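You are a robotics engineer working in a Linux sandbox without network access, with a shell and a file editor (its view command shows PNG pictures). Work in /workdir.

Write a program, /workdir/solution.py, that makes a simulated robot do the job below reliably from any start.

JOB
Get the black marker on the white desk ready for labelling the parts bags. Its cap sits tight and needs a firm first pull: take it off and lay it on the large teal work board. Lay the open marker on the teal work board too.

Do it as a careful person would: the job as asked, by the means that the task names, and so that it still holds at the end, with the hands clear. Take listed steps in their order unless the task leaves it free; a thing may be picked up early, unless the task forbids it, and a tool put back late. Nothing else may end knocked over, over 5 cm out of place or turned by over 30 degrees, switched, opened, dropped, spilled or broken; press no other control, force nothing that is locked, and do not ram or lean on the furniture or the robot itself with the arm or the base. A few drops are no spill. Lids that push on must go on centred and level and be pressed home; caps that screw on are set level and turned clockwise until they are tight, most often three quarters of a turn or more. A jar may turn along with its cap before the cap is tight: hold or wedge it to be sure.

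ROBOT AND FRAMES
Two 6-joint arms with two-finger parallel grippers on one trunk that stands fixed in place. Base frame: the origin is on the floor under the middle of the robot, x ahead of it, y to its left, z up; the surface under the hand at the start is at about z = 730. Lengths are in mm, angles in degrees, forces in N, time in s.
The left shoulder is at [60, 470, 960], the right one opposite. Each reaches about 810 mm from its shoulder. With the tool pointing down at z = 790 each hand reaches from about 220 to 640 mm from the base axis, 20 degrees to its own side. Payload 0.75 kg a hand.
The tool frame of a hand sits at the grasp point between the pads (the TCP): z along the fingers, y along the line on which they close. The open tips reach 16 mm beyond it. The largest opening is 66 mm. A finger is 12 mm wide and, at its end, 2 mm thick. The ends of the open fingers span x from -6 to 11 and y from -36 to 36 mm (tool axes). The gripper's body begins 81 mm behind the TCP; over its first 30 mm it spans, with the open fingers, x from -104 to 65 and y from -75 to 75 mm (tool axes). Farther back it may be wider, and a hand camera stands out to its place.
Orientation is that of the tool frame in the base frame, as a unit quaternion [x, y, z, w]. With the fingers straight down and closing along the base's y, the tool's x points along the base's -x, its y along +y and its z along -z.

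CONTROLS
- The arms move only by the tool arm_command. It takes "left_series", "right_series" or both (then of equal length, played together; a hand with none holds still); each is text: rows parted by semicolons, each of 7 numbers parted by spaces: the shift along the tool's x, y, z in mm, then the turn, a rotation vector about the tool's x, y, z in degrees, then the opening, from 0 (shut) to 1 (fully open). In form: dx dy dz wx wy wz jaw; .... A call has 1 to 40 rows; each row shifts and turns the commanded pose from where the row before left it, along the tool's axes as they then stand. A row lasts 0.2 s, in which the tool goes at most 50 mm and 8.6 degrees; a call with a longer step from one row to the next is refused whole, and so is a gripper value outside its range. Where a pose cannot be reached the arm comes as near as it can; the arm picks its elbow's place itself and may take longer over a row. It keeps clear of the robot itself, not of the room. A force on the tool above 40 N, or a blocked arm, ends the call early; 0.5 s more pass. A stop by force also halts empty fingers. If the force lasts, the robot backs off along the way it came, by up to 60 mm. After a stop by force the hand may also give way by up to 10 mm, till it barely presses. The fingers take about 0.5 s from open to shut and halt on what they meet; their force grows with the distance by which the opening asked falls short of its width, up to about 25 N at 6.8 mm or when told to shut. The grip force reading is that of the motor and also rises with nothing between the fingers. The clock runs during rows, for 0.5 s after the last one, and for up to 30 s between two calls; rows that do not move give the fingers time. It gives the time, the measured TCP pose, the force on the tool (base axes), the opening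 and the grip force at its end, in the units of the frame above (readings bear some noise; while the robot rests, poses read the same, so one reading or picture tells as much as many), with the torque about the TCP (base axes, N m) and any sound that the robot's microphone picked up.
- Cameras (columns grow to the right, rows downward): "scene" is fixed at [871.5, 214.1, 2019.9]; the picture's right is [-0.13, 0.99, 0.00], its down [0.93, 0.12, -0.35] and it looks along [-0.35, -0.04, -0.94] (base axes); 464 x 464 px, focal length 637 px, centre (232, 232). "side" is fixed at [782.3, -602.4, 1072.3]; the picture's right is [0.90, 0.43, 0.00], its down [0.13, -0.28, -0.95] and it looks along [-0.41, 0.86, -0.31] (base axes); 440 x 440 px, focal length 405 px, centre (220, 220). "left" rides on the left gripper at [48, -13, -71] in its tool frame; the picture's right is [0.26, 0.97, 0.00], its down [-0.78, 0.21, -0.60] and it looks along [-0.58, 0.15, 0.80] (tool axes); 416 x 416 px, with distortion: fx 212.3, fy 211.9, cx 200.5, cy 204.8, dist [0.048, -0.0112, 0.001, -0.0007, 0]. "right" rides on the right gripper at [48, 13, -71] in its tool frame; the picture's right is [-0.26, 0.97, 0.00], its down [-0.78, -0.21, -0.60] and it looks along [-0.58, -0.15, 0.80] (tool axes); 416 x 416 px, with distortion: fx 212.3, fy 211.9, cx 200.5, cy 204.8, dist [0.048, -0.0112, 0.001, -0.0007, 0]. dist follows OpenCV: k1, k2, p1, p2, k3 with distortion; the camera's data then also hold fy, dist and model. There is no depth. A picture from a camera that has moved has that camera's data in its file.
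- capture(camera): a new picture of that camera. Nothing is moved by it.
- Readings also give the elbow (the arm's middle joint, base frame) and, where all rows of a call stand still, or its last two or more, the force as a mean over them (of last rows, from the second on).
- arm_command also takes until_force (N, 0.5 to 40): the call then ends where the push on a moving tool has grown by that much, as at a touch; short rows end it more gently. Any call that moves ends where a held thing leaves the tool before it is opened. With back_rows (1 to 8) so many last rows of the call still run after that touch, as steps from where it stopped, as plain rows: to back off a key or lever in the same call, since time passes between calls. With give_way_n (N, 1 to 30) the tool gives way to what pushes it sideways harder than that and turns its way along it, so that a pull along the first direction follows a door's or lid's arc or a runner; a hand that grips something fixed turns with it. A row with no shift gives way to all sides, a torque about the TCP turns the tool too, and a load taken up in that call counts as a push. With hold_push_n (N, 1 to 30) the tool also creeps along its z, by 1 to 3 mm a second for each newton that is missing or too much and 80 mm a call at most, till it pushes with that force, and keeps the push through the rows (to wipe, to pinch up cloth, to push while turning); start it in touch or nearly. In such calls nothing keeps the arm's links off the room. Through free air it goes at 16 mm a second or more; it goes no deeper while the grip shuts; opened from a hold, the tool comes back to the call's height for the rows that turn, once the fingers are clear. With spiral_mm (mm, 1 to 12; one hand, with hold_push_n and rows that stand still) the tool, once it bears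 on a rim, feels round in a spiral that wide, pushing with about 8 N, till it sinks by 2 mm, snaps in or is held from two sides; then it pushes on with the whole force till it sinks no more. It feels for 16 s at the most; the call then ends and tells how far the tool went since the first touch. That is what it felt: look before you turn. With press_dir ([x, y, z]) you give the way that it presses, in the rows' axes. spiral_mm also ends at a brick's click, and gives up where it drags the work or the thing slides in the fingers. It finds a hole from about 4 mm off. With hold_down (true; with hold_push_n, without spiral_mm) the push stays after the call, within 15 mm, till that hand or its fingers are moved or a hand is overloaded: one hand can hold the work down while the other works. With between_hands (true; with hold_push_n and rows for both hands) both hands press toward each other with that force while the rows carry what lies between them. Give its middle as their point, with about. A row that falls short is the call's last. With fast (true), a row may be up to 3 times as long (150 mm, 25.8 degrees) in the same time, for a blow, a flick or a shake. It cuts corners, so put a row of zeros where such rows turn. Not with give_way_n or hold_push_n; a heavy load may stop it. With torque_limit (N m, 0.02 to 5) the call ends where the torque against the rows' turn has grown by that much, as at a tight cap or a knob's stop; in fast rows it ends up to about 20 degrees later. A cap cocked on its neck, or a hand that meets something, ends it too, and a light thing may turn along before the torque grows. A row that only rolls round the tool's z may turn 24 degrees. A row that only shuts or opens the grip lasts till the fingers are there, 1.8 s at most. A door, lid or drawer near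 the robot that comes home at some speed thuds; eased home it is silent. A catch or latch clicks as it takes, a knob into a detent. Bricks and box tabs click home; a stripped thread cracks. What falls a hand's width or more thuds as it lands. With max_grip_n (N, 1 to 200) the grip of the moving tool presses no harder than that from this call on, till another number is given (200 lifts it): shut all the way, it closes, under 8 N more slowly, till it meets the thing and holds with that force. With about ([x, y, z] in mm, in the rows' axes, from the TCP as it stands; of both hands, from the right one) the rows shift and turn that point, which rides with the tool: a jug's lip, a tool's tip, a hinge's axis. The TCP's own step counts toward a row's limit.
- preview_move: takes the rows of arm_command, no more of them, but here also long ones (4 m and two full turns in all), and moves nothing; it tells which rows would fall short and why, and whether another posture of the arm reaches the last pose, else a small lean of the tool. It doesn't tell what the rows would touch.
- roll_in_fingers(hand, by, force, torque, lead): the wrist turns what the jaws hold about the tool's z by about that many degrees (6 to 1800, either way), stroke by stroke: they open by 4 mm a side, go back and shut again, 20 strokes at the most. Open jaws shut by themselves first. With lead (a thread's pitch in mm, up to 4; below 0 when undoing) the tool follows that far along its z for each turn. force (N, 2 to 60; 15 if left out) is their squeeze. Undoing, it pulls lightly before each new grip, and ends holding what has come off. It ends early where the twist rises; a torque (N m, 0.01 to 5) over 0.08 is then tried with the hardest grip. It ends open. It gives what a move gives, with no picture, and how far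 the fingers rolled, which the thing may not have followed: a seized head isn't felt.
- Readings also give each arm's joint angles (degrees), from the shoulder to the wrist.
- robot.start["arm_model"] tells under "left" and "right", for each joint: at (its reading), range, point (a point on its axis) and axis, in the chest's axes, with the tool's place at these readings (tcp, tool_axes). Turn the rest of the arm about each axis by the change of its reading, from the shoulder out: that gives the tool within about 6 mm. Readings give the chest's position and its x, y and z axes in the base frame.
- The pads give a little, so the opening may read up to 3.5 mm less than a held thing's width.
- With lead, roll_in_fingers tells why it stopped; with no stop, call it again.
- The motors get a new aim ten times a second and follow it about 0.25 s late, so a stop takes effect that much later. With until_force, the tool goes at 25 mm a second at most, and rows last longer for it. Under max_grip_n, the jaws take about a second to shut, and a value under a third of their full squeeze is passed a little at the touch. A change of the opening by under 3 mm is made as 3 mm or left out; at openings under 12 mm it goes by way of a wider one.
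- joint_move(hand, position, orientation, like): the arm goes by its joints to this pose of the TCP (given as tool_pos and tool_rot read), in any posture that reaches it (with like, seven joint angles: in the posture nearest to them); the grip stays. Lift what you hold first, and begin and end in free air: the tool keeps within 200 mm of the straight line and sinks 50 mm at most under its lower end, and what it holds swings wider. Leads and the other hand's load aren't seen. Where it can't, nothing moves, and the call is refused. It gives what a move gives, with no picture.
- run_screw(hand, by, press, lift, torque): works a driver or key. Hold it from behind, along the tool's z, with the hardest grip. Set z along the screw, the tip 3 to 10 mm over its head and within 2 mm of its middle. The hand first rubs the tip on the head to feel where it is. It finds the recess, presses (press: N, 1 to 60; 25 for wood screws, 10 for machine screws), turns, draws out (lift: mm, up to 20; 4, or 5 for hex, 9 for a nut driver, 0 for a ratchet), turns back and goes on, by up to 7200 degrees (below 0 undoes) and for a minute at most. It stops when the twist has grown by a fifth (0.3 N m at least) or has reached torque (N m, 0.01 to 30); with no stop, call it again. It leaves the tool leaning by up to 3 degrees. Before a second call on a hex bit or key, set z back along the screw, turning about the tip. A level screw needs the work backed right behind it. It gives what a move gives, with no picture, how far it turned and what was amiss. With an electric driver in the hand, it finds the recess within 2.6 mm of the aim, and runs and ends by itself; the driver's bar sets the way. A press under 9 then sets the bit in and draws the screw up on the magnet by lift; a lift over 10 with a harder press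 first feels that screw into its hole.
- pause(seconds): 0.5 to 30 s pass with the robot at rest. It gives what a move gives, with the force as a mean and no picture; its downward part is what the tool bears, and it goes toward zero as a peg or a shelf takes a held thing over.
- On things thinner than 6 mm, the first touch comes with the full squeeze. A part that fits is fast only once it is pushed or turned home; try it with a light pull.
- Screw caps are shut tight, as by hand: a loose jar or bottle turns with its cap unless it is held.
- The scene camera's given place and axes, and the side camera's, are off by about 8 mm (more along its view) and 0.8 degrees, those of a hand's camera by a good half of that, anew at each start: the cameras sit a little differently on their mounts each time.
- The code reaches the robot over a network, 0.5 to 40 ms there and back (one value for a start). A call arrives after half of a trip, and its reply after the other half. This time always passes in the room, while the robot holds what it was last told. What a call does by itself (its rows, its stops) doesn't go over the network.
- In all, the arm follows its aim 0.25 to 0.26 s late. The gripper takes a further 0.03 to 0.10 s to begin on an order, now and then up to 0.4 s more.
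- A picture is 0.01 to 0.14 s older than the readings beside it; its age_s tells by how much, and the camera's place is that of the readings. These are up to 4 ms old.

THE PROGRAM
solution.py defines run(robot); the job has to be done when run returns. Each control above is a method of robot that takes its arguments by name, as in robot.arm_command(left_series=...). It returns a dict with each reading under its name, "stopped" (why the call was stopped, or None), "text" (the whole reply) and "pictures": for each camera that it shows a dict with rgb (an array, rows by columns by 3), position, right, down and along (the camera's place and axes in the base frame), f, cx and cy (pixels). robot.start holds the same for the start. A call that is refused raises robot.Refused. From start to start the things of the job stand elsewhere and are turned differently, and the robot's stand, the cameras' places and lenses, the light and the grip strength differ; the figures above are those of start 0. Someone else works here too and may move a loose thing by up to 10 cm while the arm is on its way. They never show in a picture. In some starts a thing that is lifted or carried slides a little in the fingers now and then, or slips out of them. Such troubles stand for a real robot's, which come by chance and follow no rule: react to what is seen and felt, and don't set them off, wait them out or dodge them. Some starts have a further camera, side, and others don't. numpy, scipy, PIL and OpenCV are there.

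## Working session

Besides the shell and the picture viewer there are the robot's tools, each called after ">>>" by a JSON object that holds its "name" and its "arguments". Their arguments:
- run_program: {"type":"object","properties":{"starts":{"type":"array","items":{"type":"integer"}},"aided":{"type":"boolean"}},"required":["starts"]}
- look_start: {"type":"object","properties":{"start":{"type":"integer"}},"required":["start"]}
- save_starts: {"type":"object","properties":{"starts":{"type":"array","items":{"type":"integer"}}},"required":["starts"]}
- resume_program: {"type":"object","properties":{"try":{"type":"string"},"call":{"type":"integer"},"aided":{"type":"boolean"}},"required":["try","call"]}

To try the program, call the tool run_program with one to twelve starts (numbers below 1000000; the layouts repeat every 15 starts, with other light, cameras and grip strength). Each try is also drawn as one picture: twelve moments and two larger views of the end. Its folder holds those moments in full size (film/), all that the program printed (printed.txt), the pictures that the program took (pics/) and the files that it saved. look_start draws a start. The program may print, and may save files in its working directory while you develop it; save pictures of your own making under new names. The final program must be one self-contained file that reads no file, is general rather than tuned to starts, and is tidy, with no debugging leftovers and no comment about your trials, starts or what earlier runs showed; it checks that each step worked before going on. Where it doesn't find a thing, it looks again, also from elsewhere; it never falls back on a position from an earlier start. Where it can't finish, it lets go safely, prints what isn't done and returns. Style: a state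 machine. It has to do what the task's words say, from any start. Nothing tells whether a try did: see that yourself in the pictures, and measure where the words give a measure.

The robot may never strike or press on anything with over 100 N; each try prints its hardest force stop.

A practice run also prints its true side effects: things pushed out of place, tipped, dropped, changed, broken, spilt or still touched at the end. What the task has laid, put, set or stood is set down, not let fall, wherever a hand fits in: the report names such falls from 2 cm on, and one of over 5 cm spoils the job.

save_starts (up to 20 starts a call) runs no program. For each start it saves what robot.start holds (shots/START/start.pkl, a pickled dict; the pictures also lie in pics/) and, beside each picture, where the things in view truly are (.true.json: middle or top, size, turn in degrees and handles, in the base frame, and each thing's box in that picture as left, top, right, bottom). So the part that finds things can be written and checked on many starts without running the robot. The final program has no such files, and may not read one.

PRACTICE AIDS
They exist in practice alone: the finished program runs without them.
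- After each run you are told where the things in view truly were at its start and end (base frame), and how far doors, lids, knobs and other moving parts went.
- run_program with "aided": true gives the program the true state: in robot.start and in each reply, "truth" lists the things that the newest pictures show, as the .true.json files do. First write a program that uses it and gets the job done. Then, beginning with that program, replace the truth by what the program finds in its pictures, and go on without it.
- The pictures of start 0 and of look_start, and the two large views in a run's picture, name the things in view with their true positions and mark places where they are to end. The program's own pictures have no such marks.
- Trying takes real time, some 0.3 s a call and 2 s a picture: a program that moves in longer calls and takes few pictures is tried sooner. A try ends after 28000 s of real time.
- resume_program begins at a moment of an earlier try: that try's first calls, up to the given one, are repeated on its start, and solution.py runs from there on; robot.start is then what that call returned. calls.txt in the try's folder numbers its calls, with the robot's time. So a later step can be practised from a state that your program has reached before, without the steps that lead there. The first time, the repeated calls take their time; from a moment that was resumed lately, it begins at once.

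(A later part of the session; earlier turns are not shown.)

View /workdir/runs/023_start50/film.png

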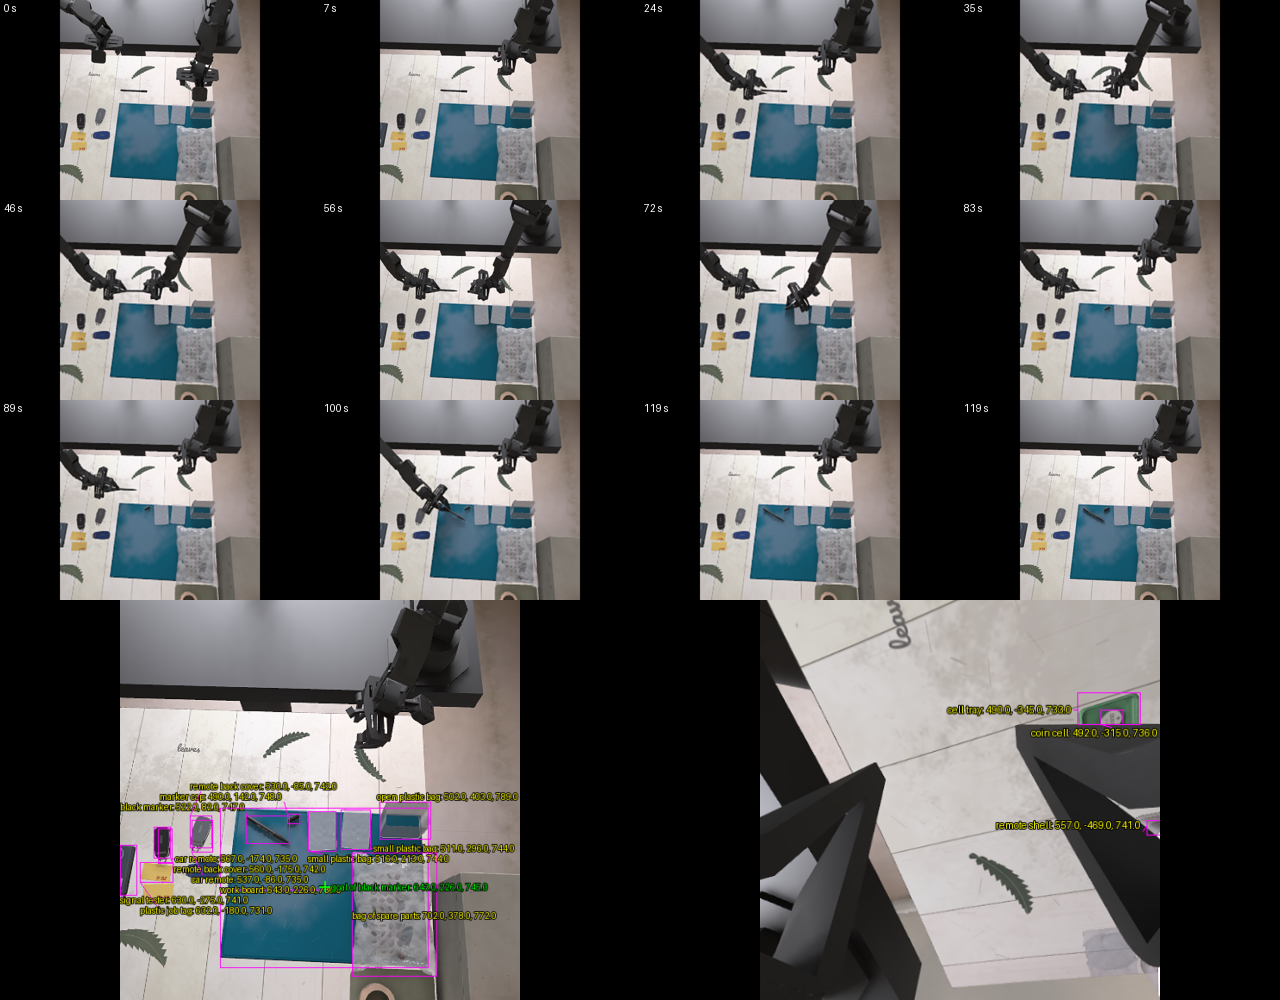

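```bash
cd /workdir && sed -n 420,800p solution.py
```

```text
        """Give each arm's toe a (shift, rotation vector), at so many mm a row."""
        count = int(max(max(np.linalg.norm(shift) / pace, np.linalg.norm(turn) / 5) for shift, turn in moves.values()))
        self.follow({arm: arm.line(shift, turn, count + 1) for arm, (shift, turn) in moves.items()})

    def rise(self, heights):
        """Raise toes to these heights.

        A shoulder sticks at first, and a straight lift would drag the toe inward meanwhile; so
        the shoulder alone is swung until the toe has left the surface."""
        start = {arm: arm.toe[2] for arm in heights}
        for arm in heights:
            arm.resting = False
        for _ in range(14):
            gaps = {arm: max(z - arm.toe[2], 4.0) for arm, z in heights.items() if z - arm.toe[2] > 1.0}
            if not gaps:
                return
            self.move({arm: arm.swing(min(gap, 20.0)) if arm.toe[2] < start[arm] + 1.5 else (gap * UP, STILL)
                       for arm, gap in gaps.items()})
        raise Setback("a hand does not rise")


class Arm:
    """One arm with its gripper and hand camera."""

    def __init__(self, rig, side):
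        start = rig.robot.start
        self.rig, self.side = rig, side
        self.model = Kinematics(start["arm_model"][side], np.array(start["chest position"]), start["chest axes"])
        self.jaw = 1.0
        self.lean = LEAN
        self.holds = None           # name of the thing in the fingers
        self.resting = False        # whether the toe is on a surface
        self.camera_shift, self.camera_fit = np.zeros(3), 0.0
        self.height_error = 0.0     # read minus true height, learnt by touch
        self.views = []             # (view, toe) pairs since the last survey

    def reading(self, name):
        return np.array(self.rig.readings[f"{self.side}_{name}"], float)

    @property
    def axes(self):
        return Rotation.from_quat(self.reading("tool_rot")).as_matrix()

    @property
    def toe(self):
        return self.reading("tool_pos") + self.axes @ TOE

    @property
    def heading(self):
        return heading_of(self.axes[:, 0])

    @property
    def opening(self):
        return float(self.reading("width"))

    @property
    def support(self):
        """The upward force on the tool, the joints' friction included."""
        return self.reading("contact_force")[2]

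    def look(self):
        """A picture from the hand camera, set right by the fingertips and with the fingers masked."""
        view = self.rig.capture(self.side)
        position, axes = self.reading("tool_pos"), self.axes
        if self.camera_fit < 0.85 and self.opening > MAX_OPENING - 2:
            shift, fit = camera_offset(view, position, axes, self.opening)
            if fit > max(self.camera_fit, 0.5):
                self.camera_shift, self.camera_fit = shift, fit
        view.origin += axes @ self.camera_shift
        for side in (-1, 1):
            view.hide(position + finger_edges(side, self.opening, 75.0).reshape(-1, 3) @ axes.T)
        self.views.append((view, self.toe))
        return view

    def outline(self):
        """Sets of points that enclose the hand, the forearm and the upper arm."""
        joints = self.model.forward(self.reading("joint angles")[None])[2][0]
        shoulder, elbow, wrist = joints[[self.model.SHOULDER, self.model.ELBOW, self.model.WRIST]]
        cube = np.array([[x, y, z] for x in (-1, 1) for y in (-1, 1) for z in (-1, 1)])
        hand = np.vstack([cube * [30, 55, 20], cube * [110, 95, 60] + [-20, 0, -130]])
        return [self.reading("tool_pos") + hand @ self.axes.T,
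                np.vstack([wrist + 65 * cube, elbow + 65 * cube]),
                np.vstack([elbow + 65 * cube, shoulder + 65 * cube])]

    def line(self, shift, turn, count):
        """A path that shifts the toe and turns the hand about it."""
        parts = np.linspace(0, 1, count + 1)[:, None]
        axes = Rotation.from_rotvec(parts * turn, degrees=True).as_matrix() @ self.axes
        return list(zip(self.toe + parts * shift - axes @ TOE, axes))

    def rows(self, path):
        rows = []
        for (here, axes), (there, new_axes) in zip(path, path[1:]):
            turn = Rotation.from_matrix(axes.T @ new_axes).as_rotvec(degrees=True)
            rows.append(" ".join(f"{value:.3f}" for value in (*(axes.T @ (there - here)), *turn, self.jaw)))
        return rows

    def swing(self, height):
        """The shift and the turn of the toe when the shoulder alone raises it by a height."""
        _, _, points, hinges = self.model.forward(self.reading("joint angles")[None])
        hinge = hinges[0, self.model.SHOULDER]
        rate = np.cross(hinge, self.toe - points[0, self.model.SHOULDER])
        return rate * height / rate[2], np.degrees(hinge * height / rate[2])

    def turn_to(self, heading):
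        """The rotation vector that gives the hand this heading at its lean."""
        wanted = tool_axes(heading, self.lean + (CARRY_TILT if self.holds else 0.0))
        return Rotation.from_matrix(wanted @ self.axes.T).as_rotvec(degrees=True)

    def move(self, shift, turn=STILL, pace=12.0):
        self.rig.move({self: (np.asarray(shift), turn)}, pace)

    def check_hold(self):
        if self.holds and self.opening < HOLDING_RANGE[0]:
            lost, self.holds = self.holds, None
            raise Setback(f"the {lost} left the {self.side} hand")

    def set_opening(self, opening):
        self.jaw = opening / MAX_OPENING
        self.rig.follow({self: self.line(STILL, STILL, 2)})

    def grip(self, name):
        self.set_opening(0.0)
        if not HOLDING_RANGE[0] < self.opening < HOLDING_RANGE[1]:
            raise Setback(f"the {self.side} hand missed the {name}")
        self.holds = name

    def release(self):
        """Open in two steps, so that the thing is not flicked away."""
        self.holds = None
        for opening in (self.opening + 7, NARROW_OPENING):
            if self.jaw * MAX_OPENING < opening <= NARROW_OPENING:
                self.set_opening(opening)

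    def can_reach(self, toes, heading, lean):
        return bool(self.model.solve(np.array(toes), tool_axes(heading, lean))[1].all())

    def travel(self, toe, heading, lean):
        """Swing the empty hand through the air to a pose, joint by joint, never dipping on the way."""
        goal, fine = self.model.solve(np.array(toe), tool_axes(heading, lean))
        if not fine[0]:
            raise Setback(f"the {self.side} hand cannot reach {np.round(toe)}")
        start = self.reading("joint angles")
        count = int(abs(goal[0] - start).max() / 7) + 2
        while True:
            tcp, axes = self.model.forward(np.linspace(start, goal[0], count + 1))[:2]
            turns = Rotation.from_matrix(axes[:-1].transpose(0, 2, 1) @ axes[1:]).magnitude()
            if np.degrees(turns.max()) < 8 and np.linalg.norm(np.diff(tcp, axis=0), axis=1).max() < 30:
                break
            count += 2
        tcp[:, 2] = np.maximum(tcp[:, 2], np.linspace(tcp[0, 2], tcp[-1, 2], count + 1))
        self.lean = lean
        self.rig.follow({self: list(zip(tcp, axes))})

    def back_off(self):
        """Go straight up from the work and open fully."""
        self.rig.rise({self: BOARD_Z + self.height_error + AIM_HEIGHT})
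        gap = DESK_Z + LOOK_HEIGHT - self.toe[2]
        if gap > 10 or self.jaw < 1:
            self.jaw = 1.0
            self.move(UP * max(gap, 0.0), pace=25.0)

    def park(self):
        toe, heading = PARK[self.side]
        if np.linalg.norm(self.toe - toe) > 35:
            self.back_off()
            self.travel(toe, heading, PARK_LEAN)

    def sink(self, xy, z, heading):
        """Go down to a height while steering the toe over a place."""
        for _ in range(8):
            miss, gap, turn = xy - self.toe[:2], self.toe[2] - z, self.turn_to(heading)
            if gap < 2 and np.linalg.norm(miss) < 2.5 and np.linalg.norm(turn) < 2.5:
                return
            drop = gap if gap < 30 else gap - 15
            self.move([*miss, -max(drop, 0.0)], turn if np.linalg.norm(turn) > 1.5 else STILL)

    def take_up_play(self, way):
        """Swing the shoulder up (1) or down (-1) until its friction gives and the toe follows."""
        start = self.toe[2]
        for _ in range(int(SHOULDER_PLAY / 4)):
            self.move(*self.swing(4.0 * way))
            if way * (self.toe[2] - start) > (1 if way * self.support < -3 else 5):
                return

    def carry(self, xy, heading, must_stop):
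        """Take the held thing in short, low legs to where touch_down will bring it to a place.

        Returns whether it got there; must_stop is asked before each leg."""
        z = BOARD_Z + self.height_error + CARRY_HEIGHT
        self.rig.rise({self: z})
        outward = self.swing(CARRY_HEIGHT)[0][:2]
        self.take_up_play(-1 if (xy + outward - self.toe[:2]) @ outward > 0 else 1)
        for _ in range(40):
            way, turn = xy + outward - self.toe[:2], wrap(heading - self.heading)
            if np.linalg.norm(way) < 4 and abs(turn) < 3:
                return True
            if must_stop():
                return False
            part = 1 / max(1.0, np.linalg.norm(way) / 20, abs(turn) / 12)
            self.move([*(part * way), z - self.toe[2]], self.turn_to(self.heading + part * turn))
        raise Setback(f"the {self.side} hand does not get to its place")

    def touch_down(self, xy=None):
        """Feel down in short steps, over a place if one is given, and come to rest without pressing.

        Friction also stalls the toe, so a landing is a stall with more support than in free descent.
        The shoulder alone does the pressing, so that the toe is not dragged over the surface."""
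        if self.resting:
            return
        creep = LANDING_CREEP * unit(heading_of(self.swing(1.0)[0]))
        least, most = DESCENT_FRICTION
        friction, free_steps, stalled = most, [], 1.0
        while stalled < 5 or self.support < friction + 3:
            before = self.toe[2]
            if before < LOWEST_TOE:
                raise Setback(f"the {self.side} hand felt no surface")
            if xy is None or stalled:
                self.move(*self.swing(-FEEL_STEP))
            else:
                self.move([*np.clip(0.6 * (xy - creep - self.toe[:2]), -2, 2), -FEEL_STEP])
            lag = FEEL_STEP - (before - self.toe[2])
            stalled = stalled + lag if lag > 0.4 * FEEL_STEP else 0.0
            if not stalled:
                free_steps.append(self.support)
                friction = max(least, np.median(free_steps[-3:])) if len(free_steps) > 1 else most
        self.resting, rest = True, self.toe[2]
        self.move(*self.swing(min(stalled, 10.0) + 4))
        for _ in range(5):
            if self.support > -1 and self.toe[2] < rest + 0.7:
                self.move(*self.swing(4.0))


# ---------------------------------------------------------------------------------- planning

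TAIL_GRIP = 26.0            # how far from an end the fingers take hold
FRONT_GRIP = 46.0
CAP_GRIP = 15.0
PULL_STROKE = 30.0          # of each hand
BRACKET_BEHIND = 150.0      # how far behind the toe the hand's low bracket hangs
BRACKET_ROOM = 45.0         # what it should keep from the bags
MAP = Grid((560, 30), 400, 560, 2.0)


@dataclass
class Thing:
    """The marker or the cap as seen; a marker's first end is its tail."""
    shape: Shape
    rod: Rod
    board_share: float      # how much of the ground round it is bare board

    @property
    def level(self):
        return BOARD_Z if self.board_share > 0.5 else DESK_Z

    @property
    def on_board(self):
        return self.board_share > 0.85

    @property
    def on_desk(self):
        return self.board_share < 0.15

    @property
    def size_misfit(self):
        return abs(self.rod.length - self.shape.length) / (6 + 0.14 * self.shape.length) + 1 - self.rod.quality

    @property
    def misfit(self):
        flares = np.maximum(self.rod.end_widths, 0.1) / self.rod.width / [1.0, self.shape.flare]
        return self.size_misfit + 1.5 * abs(np.log(flares)).sum()


def colours_round(view, rod, z):
    """The colours of the ground in a ring round a rod."""
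    grid = Grid(rod.centre, rod.length / 2 + 14, 14, 1.0, rod.heading)
    colour, seen = view.sample(grid.xy, z)
    gap = rod.distance(grid.xy)
    return cv2.blur(colour, (3, 3))[seen & (gap > 9) & (gap < 13)]


def board_share(colours):
    """How many of these colours are the board's; black things do not count."""
    teal = tealness(colours) > 0.17
    return float(teal.sum() / max(np.sum(teal | (colours.max(1) > 0.4)), 1))


def paint_over(view, thing):
    """Take a thing out of a picture, so that what lies against it stands alone."""
    rod, z = thing.rod, thing.level + AXIS_HEIGHT
    aside = (rod.width / 2 + 0.5) * unit(rod.heading + 90)
    corners = np.array([[*xy, z] for xy in (*(rod.ends + aside), *(rod.ends - aside))])
    paint = np.median(colours_round(view, rod, z), 0) * view.white
    cv2.fillConvexPoly(view.rgb, view.outline(corners), paint.tolist())


def find_thing(view, shapes, centre, radius, height_error=0.0):
    """The rod near a place that best fits one of these shapes, or None."""
    desk, board = np.array([DESK_Z, BOARD_Z]) + height_error + AXIS_HEIGHT
    things = []
    for rod in find_rods(view, desk, centre, radius):
        share = board_share(colours_round(view, rod, desk))
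        if share > 0.5:
            rod = trace_rod(view, board, view.shifted(rod.centre, desk, board), rod.heading)
        if rod and all(rod.free):
            things += [Thing(shape, way, share) for shape in shapes for way in (rod, rod.flipped())]
    return min((thing for thing in things if thing.size_misfit < 1.1), key=lambda thing: thing.misfit, default=None)


def room_in(area):
    """Distance from each place of the map to the border of an area."""
    return cv2.distanceTransform(area.astype(np.uint8), cv2.DIST_L2, 5) * MAP.step


def largest_part(area):
    labels = cv2.connectedComponents(area.astype(np.uint8))[1]
    return area & (labels == np.bincount(labels[area], minlength=1).argmax())


class Ground:
    """A map from the scene camera: the bare board, the bags that stand on it, and the bare desk."""

    def __init__(self, view):
        self.grid = MAP
        colour, seen = view.sample(MAP.xy, BOARD_Z)
        colour = cv2.GaussianBlur(colour, (0, 0), 1.0)
        red, green, blue = np.moveaxis(colour, -1, 0)
        teal = morph(seen & (tealness(colour) > 0.19) & (green - red > 0.4 * (blue - red)), cv2.MORPH_OPEN, 3)
        self.teal = teal & largest_part(morph(teal, cv2.MORPH_DILATE, 51))
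        self.board = largest_part(morph(self.teal, cv2.MORPH_OPEN, 21))
        if self.board.sum() * MAP.step ** 2 < 150 * 150:
            raise Setback("the work board is not in sight")
        outline = cv2.boxPoints(cv2.minAreaRect(cv2.findNonZero(self.teal.astype(np.uint8))))
        whole = cv2.fillConvexPoly(np.zeros(teal.shape, np.uint8), np.rint(outline).astype(np.int32), 1) > 0
        bags = morph(whole & ~self.board, cv2.MORPH_OPEN, 19)
        self.bag_distance = room_in(~bags) - room_in(bags)
        self.board_distance = room_in(~self.teal)
        self.desk = morph(seen & (colour.min(2) > 0.62) & (abs(tealness(colour)) < 0.1), cv2.MORPH_CLOSE, 3) & ~whole

    def bracket_risk(self, toes, headings):
        """By how much a hand's low bracket would come too near the bags."""
        brackets = toes - BRACKET_BEHIND * np.moveaxis(unit(headings), 0, -1)
        return np.maximum(BRACKET_ROOM - self.grid.read(self.bag_distance, brackets), 0.0)

    def align(self, arm):
        """Shift the map to where this arm's readings have the board; returns how far it moved."""
        evidence = np.zeros(self.board.shape, np.float32)
        for eye, trust in ((arm, 1.0), (arm.rig.other(arm), 0.25)):
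            for view, toe in eye.views:
                colour, seen = view.sample(MAP.xy, BOARD_Z + eye.height_error)
                vote = 2 * ramp(tealness(colour), 0.08, 0.24) - 1
                gap = np.linalg.norm(MAP.xy - toe[:2], axis=-1)
                lit = seen & (colour.max(2) > 0.3) & (gap < 220)
                evidence += trust * lit * vote / (1 + (gap / 90) ** 2) / (1 + ((toe[2] - DESK_Z) / 70) ** 2)
        span = 35
        expected = np.pad(cv2.blur(2 * self.teal.astype(np.float32) - 1, (3, 3)), span, constant_values=-1)
        shifts = -Grid((0, 0), span * MAP.step, span * MAP.step, MAP.step).xy
        match = cv2.matchTemplate(expected, evidence, cv2.TM_CCORR) - 0.3 * np.linalg.norm(shifts, axis=-1)
        before, self.grid = self.grid, MAP.moved(shifts[np.unravel_index(match.argmax(), match.shape)])
        return np.linalg.norm(self.grid.centre - before.centre)


@dataclass
class Hold:
    """A way to take a thing: by this arm, from one end, the hand heading toward the other."""
    arm: Arm
    shape: Shape            # of what the hand is to carry
    level: float
    rod: Rod                # runs along the hand's heading
    inset: float            # of the toe from the rod's first end
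    lean: float = LEAN

    @property
    def toe(self):
        return self.rod.ends[0] + self.inset * unit(self.rod.heading)

    @property
    def extent(self):
        """Where the thing begins and ends, from the toe along the heading."""
        return -self.inset, self.shape.length - self.inset
```

```bash
cd /workdir && sed -n 800,1191p solution.py
```

```text
    def rod_at(self, toe, heading):
        return replace(self.rod, ends=toe + np.outer(self.extent, unit(heading)))

    def follow_hand(self):
        self.rod = self.rod_at(self.arm.toe[:2], self.arm.heading)

    def sags(self):
        """Whether the far end of a held marker hangs low, which makes it look short from above."""
        if self.shape is CAP:
            return False
        toe, heading, reach = self.arm.toe, self.arm.heading, self.extent[1]
        rod = trace_rod(self.arm.look(), toe[2] + AXIS_HEIGHT, toe[:2] + 0.4 * reach * unit(heading), heading)
        end_in_sight = rod and (rod.free[1] or rod.end_widths[1] < 0.75 * rod.width)
        return bool(end_in_sight and np.linalg.norm(rod.ends[1] - toe[:2]) < 0.85 * reach)

    def reachable(self, stroke=0.0):
        """Whether the arm can look, go down, and draw back by a stroke."""
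        back = self.toe - stroke * unit(self.rod.heading)
        toes = [[*self.toe, self.level], [*self.toe, DESK_Z + LOOK_HEIGHT], [*back, self.level + CARRY_HEIGHT]]
        return self.arm.can_reach(toes, self.rod.heading, self.lean)


@dataclass
class Spot:
    """Where to set a held thing down."""
    toe: np.ndarray
    heading: float
    merit: float


def uncapping_holds(rig, ground, marker):
    """Holds on the barrel and on the cap if both hands can work on the marker where it lies."""
    rod = marker.rod
    if abs(abs(rod.heading) - 90) > 28:
        return None
    barrel_arm = rig.arms["right" if rod.heading > 0 else "left"]
    holds = (Hold(barrel_arm, OPEN_MARKER, marker.level, rod, TAIL_GRIP),
             Hold(rig.other(barrel_arm), CAP, marker.level, rod.flipped(), CAP_GRIP))
    for hold in holds:
        drawn_back = hold.toe - PULL_STROKE * unit(hold.rod.heading)
        if not hold.reachable(PULL_STROKE) or ground.bracket_risk(drawn_back, hold.rod.heading) > 10:
            return None
    return holds


def best_spot(ground, area, hold, headings):
    """The spot in an area with ample room round the thing to which the arm can carry it, or None."""
    room = room_in(area)
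    places = ground.grid.xy[::3, ::3][room[::3, ::3] > 16]
    toes, turns = np.repeat(places, len(headings), 0), np.tile(headings, len(places))
    ways = unit(turns).T
    clearance = np.min([ground.grid.read(room, toes + along * ways) for along in np.linspace(*hold.extent, 7)], 0)
    model = hold.arm.model
    wrists = toes - 200 * np.sin(np.radians(hold.lean)) * ways
    fit = (clearance > 12) & (np.linalg.norm(wrists - model.points[model.SHOULDER, :2], axis=1) < 590)
    toes, turning, clearance = toes[fit], wrap(turns[fit] - hold.rod.heading), clearance[fit]

    parts = np.linspace(0, 1, 6)[:, None]
    path, path_headings = hold.toe + parts[..., None] * (toes - hold.toe), hold.rod.heading + parts * turning
    merit = (np.minimum(clearance, 32) - 0.03 * np.linalg.norm(toes - hold.toe, axis=1) - 0.04 * abs(turning)
             - 0.4 * ground.bracket_risk(path, path_headings).max(0))
    order = np.argsort(-merit)[:8000]
    for first in range(0, len(order), 400):
        batch = order[first:first + 400]
        level = np.full((len(parts), len(batch)), BOARD_Z)
        axes = tool_axes(path_headings[:, batch].ravel(), hold.lean + CARRY_TILT)
        joints, fine = model.solve(np.dstack([path[:, batch], level]).reshape(-1, 3), axes)
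        smooth = abs(np.diff(joints.reshape(*level.shape, -1), axis=0)).max((0, 2)) < 60
        good = batch[fine.reshape(level.shape)[1:].all(0) & smooth]
        if len(good):
            return Spot(toes[good[0]], float(path_headings[-1, good[0]]), float(merit[good[0]]))
    return None


def board_spot(ground, hold):
    return best_spot(ground, ground.board, hold, hold.rod.heading + np.arange(-100, 101, 5.0))


def desk_spot(ground, hold):
    """A spot on the desk where both hands have room, the thing lying across the robot's front."""
    xy, headings = ground.grid.xy, np.array([-90.0, 90.0])
    area = ground.desk & (xy[..., 0] > 290) & (xy[..., 0] < 470) & (abs(xy[..., 1]) < 130)
    for heading in headings:
        area &= ground.bracket_risk(xy - PULL_STROKE * unit(heading), heading) == 0
    return best_spot(ground, area, hold, headings)


def carrying_hold(rig, ground, thing):
    """The best one-handed hold for moving a thing, and the function that finds its next spot."""
    insets = (CAP_GRIP, CAP_GRIP) if thing.shape is CAP else (TAIL_GRIP, FRONT_GRIP)
    holds = [Hold(arm, thing.shape, thing.level, rod, inset, lean) for arm in rig.arms.values()
             for lean in (LEAN, 20.0) for rod, inset in zip((thing.rod, thing.rod.flipped()), insets)]
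    holds = [hold for hold in holds if hold.reachable()]
    for find_spot in (desk_spot,) if thing.shape is CAPPED_MARKER else (board_spot, desk_spot):
        rated = [(spot.merit + 0.2 * hold.lean, hold) for hold in holds if (spot := find_spot(ground, hold))]
        if rated:
            return max(rated, key=lambda pair: pair[0])[1], find_spot
    raise Setback(f"no hand can move the {thing.shape.name} from where it lies")


# ---------------------------------------------------------------------------------- the job

WORK_CENTRE = np.array([480.0, 30.0])
SEARCH_RADIUS = {"marker": 330.0, "cap": 180.0}
SEARCH_STEPS = np.array([(0, 0), (-90, 0), (90, 0), (0, -140), (0, 140), (-130, -110), (-130, 110)])
PULL_HEIGHT = 10.0
EDGE_ROOM = 28.0            # what open fingers need between a thing and the board's edge
MAX_SURVEYS = 20


class State(Enum):
    SURVEY = auto()         # find the things and decide what is still to do
    INSPECT = auto()        # look at the next thing with a hand camera and choose how to take it
    GRIP_BARREL = auto()
    GRIP_CAP = auto()
    PULL = auto()
    LAY_CAP = auto()
    LAY_MARKER = auto()
    MOVE_THING = auto()     # one hand brings a thing to the board, or to where both hands reach it
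    RECOVER = auto()        # set down what is held and draw back
    DONE = auto()
    FAILED = auto()


class Job:
    """The state machine. Each state's method returns the next state; a setback leads to RECOVER."""

    def __init__(self, robot):
        self.rig = Rig(robot)
        self.faults = (Setback, robot.Refused)
        self.ground = None
        self.thing = None           # what is to be handled next
        self.holds = ()             # how
        self.find_spot = None       # and where it goes
        self.marker_shapes = (CAPPED_MARKER,)       # what the marker may look like by now
        self.last_place = {"marker": WORK_CENTRE}
        self.laid = set()
        self.surveys = 0

    def run(self):
        actions = {
            State.SURVEY: self.survey,
            State.INSPECT: self.inspect,
            State.GRIP_BARREL: self.grip_barrel,
            State.GRIP_CAP: self.grip_cap,
            State.PULL: self.pull,
            State.LAY_CAP: self.lay_cap,
            State.LAY_MARKER: self.lay_marker,
            State.MOVE_THING: self.move_thing,
            State.RECOVER: self.recover,
        }
        state = State.SURVEY
        while state in actions:
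            print(state.name)
            try:
                state = actions[state]()
            except self.faults as setback:
                print("Setback:", setback)
                state = State.RECOVER
        if state is State.DONE:
            print("Done: the cap and the open marker lie on the work board.")
        else:
            steps = {"taking the cap off": self.marker_shapes == (OPEN_MARKER,),
                     "laying the cap on the board": "cap" in self.laid,
                     "laying the open marker on the board": "marker" in self.laid}
            left = [step for step, done in steps.items() if not done]
            print("Not done:", "; ".join(left) or "making sure that both still lie on the board")

    # ---- states

    def survey(self):
        self.surveys += 1
        for arm in self.rig.arms.values():
            arm.park()
            arm.views.clear()
        view = self.rig.capture("scene")
        for arm in self.rig.arms.values():
            for part in arm.outline():
                view.hide(part)
        self.ground = Ground(view)
        self.thing = marker = self.locate(view, self.marker_shapes)
        if marker.shape is OPEN_MARKER:
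            paint_over(view, marker)
            cap = self.locate(view, (CAP,))
            self.marker_shapes = (OPEN_MARKER,)
            self.laid = {thing.shape.name for thing in (cap, marker) if thing.on_board}
            if cap.on_board and marker.on_board:
                return State.DONE
            self.thing = marker if cap.on_board else cap
        self.ground.desk |= (self.thing.rod.distance(MAP.xy) < 22) & (self.ground.board_distance > 6)
        return State.INSPECT if self.surveys < MAX_SURVEYS else State.FAILED

    def inspect(self):
        for _ in range(4):
            state = self.choose_holds()
            hold, expected = self.holds[0], self.thing.rod
            arm = hold.arm
            self.rig.other(arm).park()
            arm.travel([*hold.toe, DESK_Z + LOOK_HEIGHT], hold.rod.heading, hold.lean)
            seen = find_thing(arm.look(), (self.thing.shape,), expected.centre, 130.0, arm.height_error)
            if not seen:
                raise Setback(f"the {self.thing.shape.name} is not where it was")
            if seen.shape is CAP:
                seen.rod = seen.rod.facing(expected.heading)
            self.thing = seen
            self.ground.align(arm)
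            shift, turn = seen.rod.centre - expected.centre, wrap(seen.rod.heading - expected.heading)
            if np.linalg.norm(shift) < 55 and abs(turn) < 12:
                for hold in self.holds:
                    hold.rod, hold.level = seen.rod.facing(hold.rod.heading), seen.level
                return state
        raise Setback(f"the {self.thing.shape.name} keeps moving")

    def grip_barrel(self):
        self.take(self.holds[0])
        return State.GRIP_CAP

    def grip_cap(self):
        barrel, cap = self.holds
        cap.rod = replace(barrel, shape=CAPPED_MARKER).rod_at(barrel.arm.toe[:2], barrel.arm.heading).flipped()
        cap.arm.travel([*cap.toe, DESK_Z + LOOK_HEIGHT], cap.rod.heading, cap.lean)
        self.aim(cap, cap.level + cap.arm.height_error, 65.0)
        self.take(cap)
        return State.PULL

    def pull(self):
        """Lift the marker a little and draw the hands apart until the cap is well clear."""
        barrel, cap = (hold.arm for hold in self.holds)
        self.marker_shapes = (CAPPED_MARKER, OPEN_MARKER)
        rest = {arm: arm.toe[2] for arm in (barrel, cap)}
        span = np.linalg.norm(cap.toe - barrel.toe)
        for height in (2.0, PULL_HEIGHT):
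            self.rig.rise({arm: z + height for arm, z in rest.items()})
        way = np.append(unit(barrel.heading), 0.0)
        for _ in range(24):
            drop = {arm: np.clip(arm.toe[2] - z - PULL_HEIGHT - 4, 0.0, 3.0) for arm, z in rest.items()}
            self.rig.move({arm: (4 * sign * way - drop[arm] * UP, STILL) for arm, sign in ((barrel, -1), (cap, 1))})
            if np.linalg.norm(cap.toe - barrel.toe) > span + 2 * PULL_STROKE:
                self.marker_shapes = (OPEN_MARKER,)
                return State.LAY_CAP
        raise Setback("the cap does not come off")

    def lay_cap(self):
        """Lay the cap where it leaves the marker's spot free."""
        barrel, cap = self.holds
        self.ground = ground = Ground(self.rig.capture("scene"))
        ground.align(barrel.arm)
        barrel.follow_hand()
        kept = board_spot(ground, barrel)
        if kept:
            ground.board &= barrel.rod_at(kept.toe, kept.heading).distance(ground.grid.xy) > 14
        self.lay(cap, board_spot)
        cap.arm.park()
        return State.LAY_MARKER

    def lay_marker(self):
        self.ground = Ground(self.rig.capture("scene"))
        self.lay(self.holds[0], board_spot)
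        return State.SURVEY

    def move_thing(self):
        self.take(self.holds[0])
        self.lay(self.holds[0], self.find_spot)
        return State.SURVEY

    def recover(self):
        for step in (self.set_down, Arm.release, Arm.back_off):
            for arm in self.rig.arms.values():
                self.insist(step, arm)
        return State.SURVEY if self.surveys < MAX_SURVEYS else State.FAILED

    # ---- steps

    def insist(self, step, arm):
        """Carry out a step, taking it up again where it is cut short."""
        for _ in range(3):
            try:
                return step(arm)
            except self.faults as setback:
                print("Setback:", setback)

    def set_down(self, arm):
        if arm.holds:
            self.last_place[arm.holds] = arm.toe[:2]
            arm.touch_down()

    def locate(self, view, shapes):
        """Find a thing in the scene picture or, failing that, from above with the hand cameras."""
        name = shapes[0].name
        centre, radius = self.last_place[name], SEARCH_RADIUS[name]
        thing = find_thing(view, shapes, centre, radius)
        for arm in self.rig.arms.values():
            heading = PARK[arm.side][1]
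            for place in centre + SEARCH_STEPS:
                toe = [*place, DESK_Z + SEARCH_HEIGHT]
                if not thing and arm.can_reach([toe], heading, LEAN):
                    arm.travel(toe, heading, LEAN)
                    thing = find_thing(arm.look(), shapes, place, 150.0, arm.height_error)
            arm.park()
        if not thing:
            raise Setback(f"the {name} is not to be seen")
        self.last_place[name] = thing.rod.centre
        return thing

    def choose_holds(self):
        """Decide how to take the next thing; returns the state that does it."""
        self.holds = self.thing.shape is CAPPED_MARKER and uncapping_holds(self.rig, self.ground, self.thing)
        if self.holds:
            return State.GRIP_BARREL
        hold, self.find_spot = carrying_hold(self.rig, self.ground, self.thing)
        self.holds = (hold,)
        return State.MOVE_THING

    def aim(self, hold, level, tolerance):
        """Look again at the end of the rod that the hand is about to take."""
        expected = hold.rod
        rods = find_rods(hold.arm.look(), level + AXIS_HEIGHT, hold.toe, tolerance + 12)
        rods = [rod.facing(expected.heading) for rod in rods]
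        rods = [rod for rod in rods if rod.free[0] and rod.length > 0.4 * hold.shape.length
                and abs(wrap(rod.heading - expected.heading)) < 25]
        misses = [np.linalg.norm(rod.ends[0] - expected.ends[0]) for rod in rods]
        if not rods or min(misses) > tolerance:
            raise Setback(f"the {hold.shape.name} is not where it was")
        hold.rod = rods[np.argmin(misses)]

    def straddle(self, hold):
        """Steer the open fingers round a rod by sight and feel down to the surface."""
        arm = hold.arm
        level = hold.level + arm.height_error
        arm.sink(hold.toe, level + AIM_HEIGHT + 14, hold.rod.heading)
        self.aim(hold, level, 22.0)
        arm.jaw = NARROW_OPENING / MAX_OPENING
        for _ in range(3):
            arm.sink(hold.toe, level + AIM_HEIGHT, hold.rod.heading)
            arm.touch_down(hold.toe)
            self.aim(hold, arm.toe[2], 18.0)
            miss, heading = hold.toe - arm.toe[:2], hold.rod.heading
            if abs(miss @ unit(heading)) < 5 and abs(miss @ unit(heading + 90)) < 4:
                return
            self.rig.rise({arm: arm.toe[2] + AIM_HEIGHT})
        raise Setback(f"the {arm.side} hand does not settle round the {hold.shape.name}")

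    def take(self, hold):
        """Grip a rod where it lies. Beside the board, a finger must first get down past its edge."""
        arm, ground = hold.arm, self.ground
        self.straddle(hold)
        if hold.level == DESK_Z and ground.grid.read(ground.board_distance, hold.toe) < EDGE_ROOM:
            arm.set_opening(SNUG_OPENING)
            arm.resting = False
            arm.touch_down(hold.toe)
        hold.inset += (arm.toe[:2] - hold.toe) @ unit(hold.rod.heading)
        self.last_place[hold.shape.name] = hold.toe
        arm.grip(hold.shape.name)
        if self.thing.on_desk or self.thing.on_board:
            arm.height_error = float(np.clip(arm.toe[2] - hold.level, -12, 12))

    def lay(self, hold, find_spot):
        """Carry the held thing to a free spot, set it down there, and see how it lies."""
        arm, name = hold.arm, hold.shape.name
        to_board = find_spot is board_spot
        self.ground.align(arm)
        for _ in range(5):
            hold.follow_hand()
            spot = find_spot(self.ground, hold)
            if not spot:
                raise Setback(f"no room within reach for the {name}")
            try:
                arrived = arm.carry(spot.toe, spot.heading, hold.sags)
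            finally:
                self.last_place[name] = arm.toe[:2]
            if arrived:
                arm.look()
                if self.ground.align(arm) < 9:
                    break
            else:
                print("The marker hangs low in the fingers and is set down to level it.")
                arm.touch_down()
        arm.touch_down()
        hold.follow_hand()
        arm.release()
        arm.back_off()
        thing = find_thing(arm.look(), (hold.shape,), hold.rod.centre, 70.0, arm.height_error)
        if not thing or thing.on_board != to_board:
            raise Setback(f"the {name} is not seen where it was laid")
        self.last_place[name] = thing.rod.centre
        if to_board:
            self.laid.add(name)


def run(robot):
    Job(robot).run()
```

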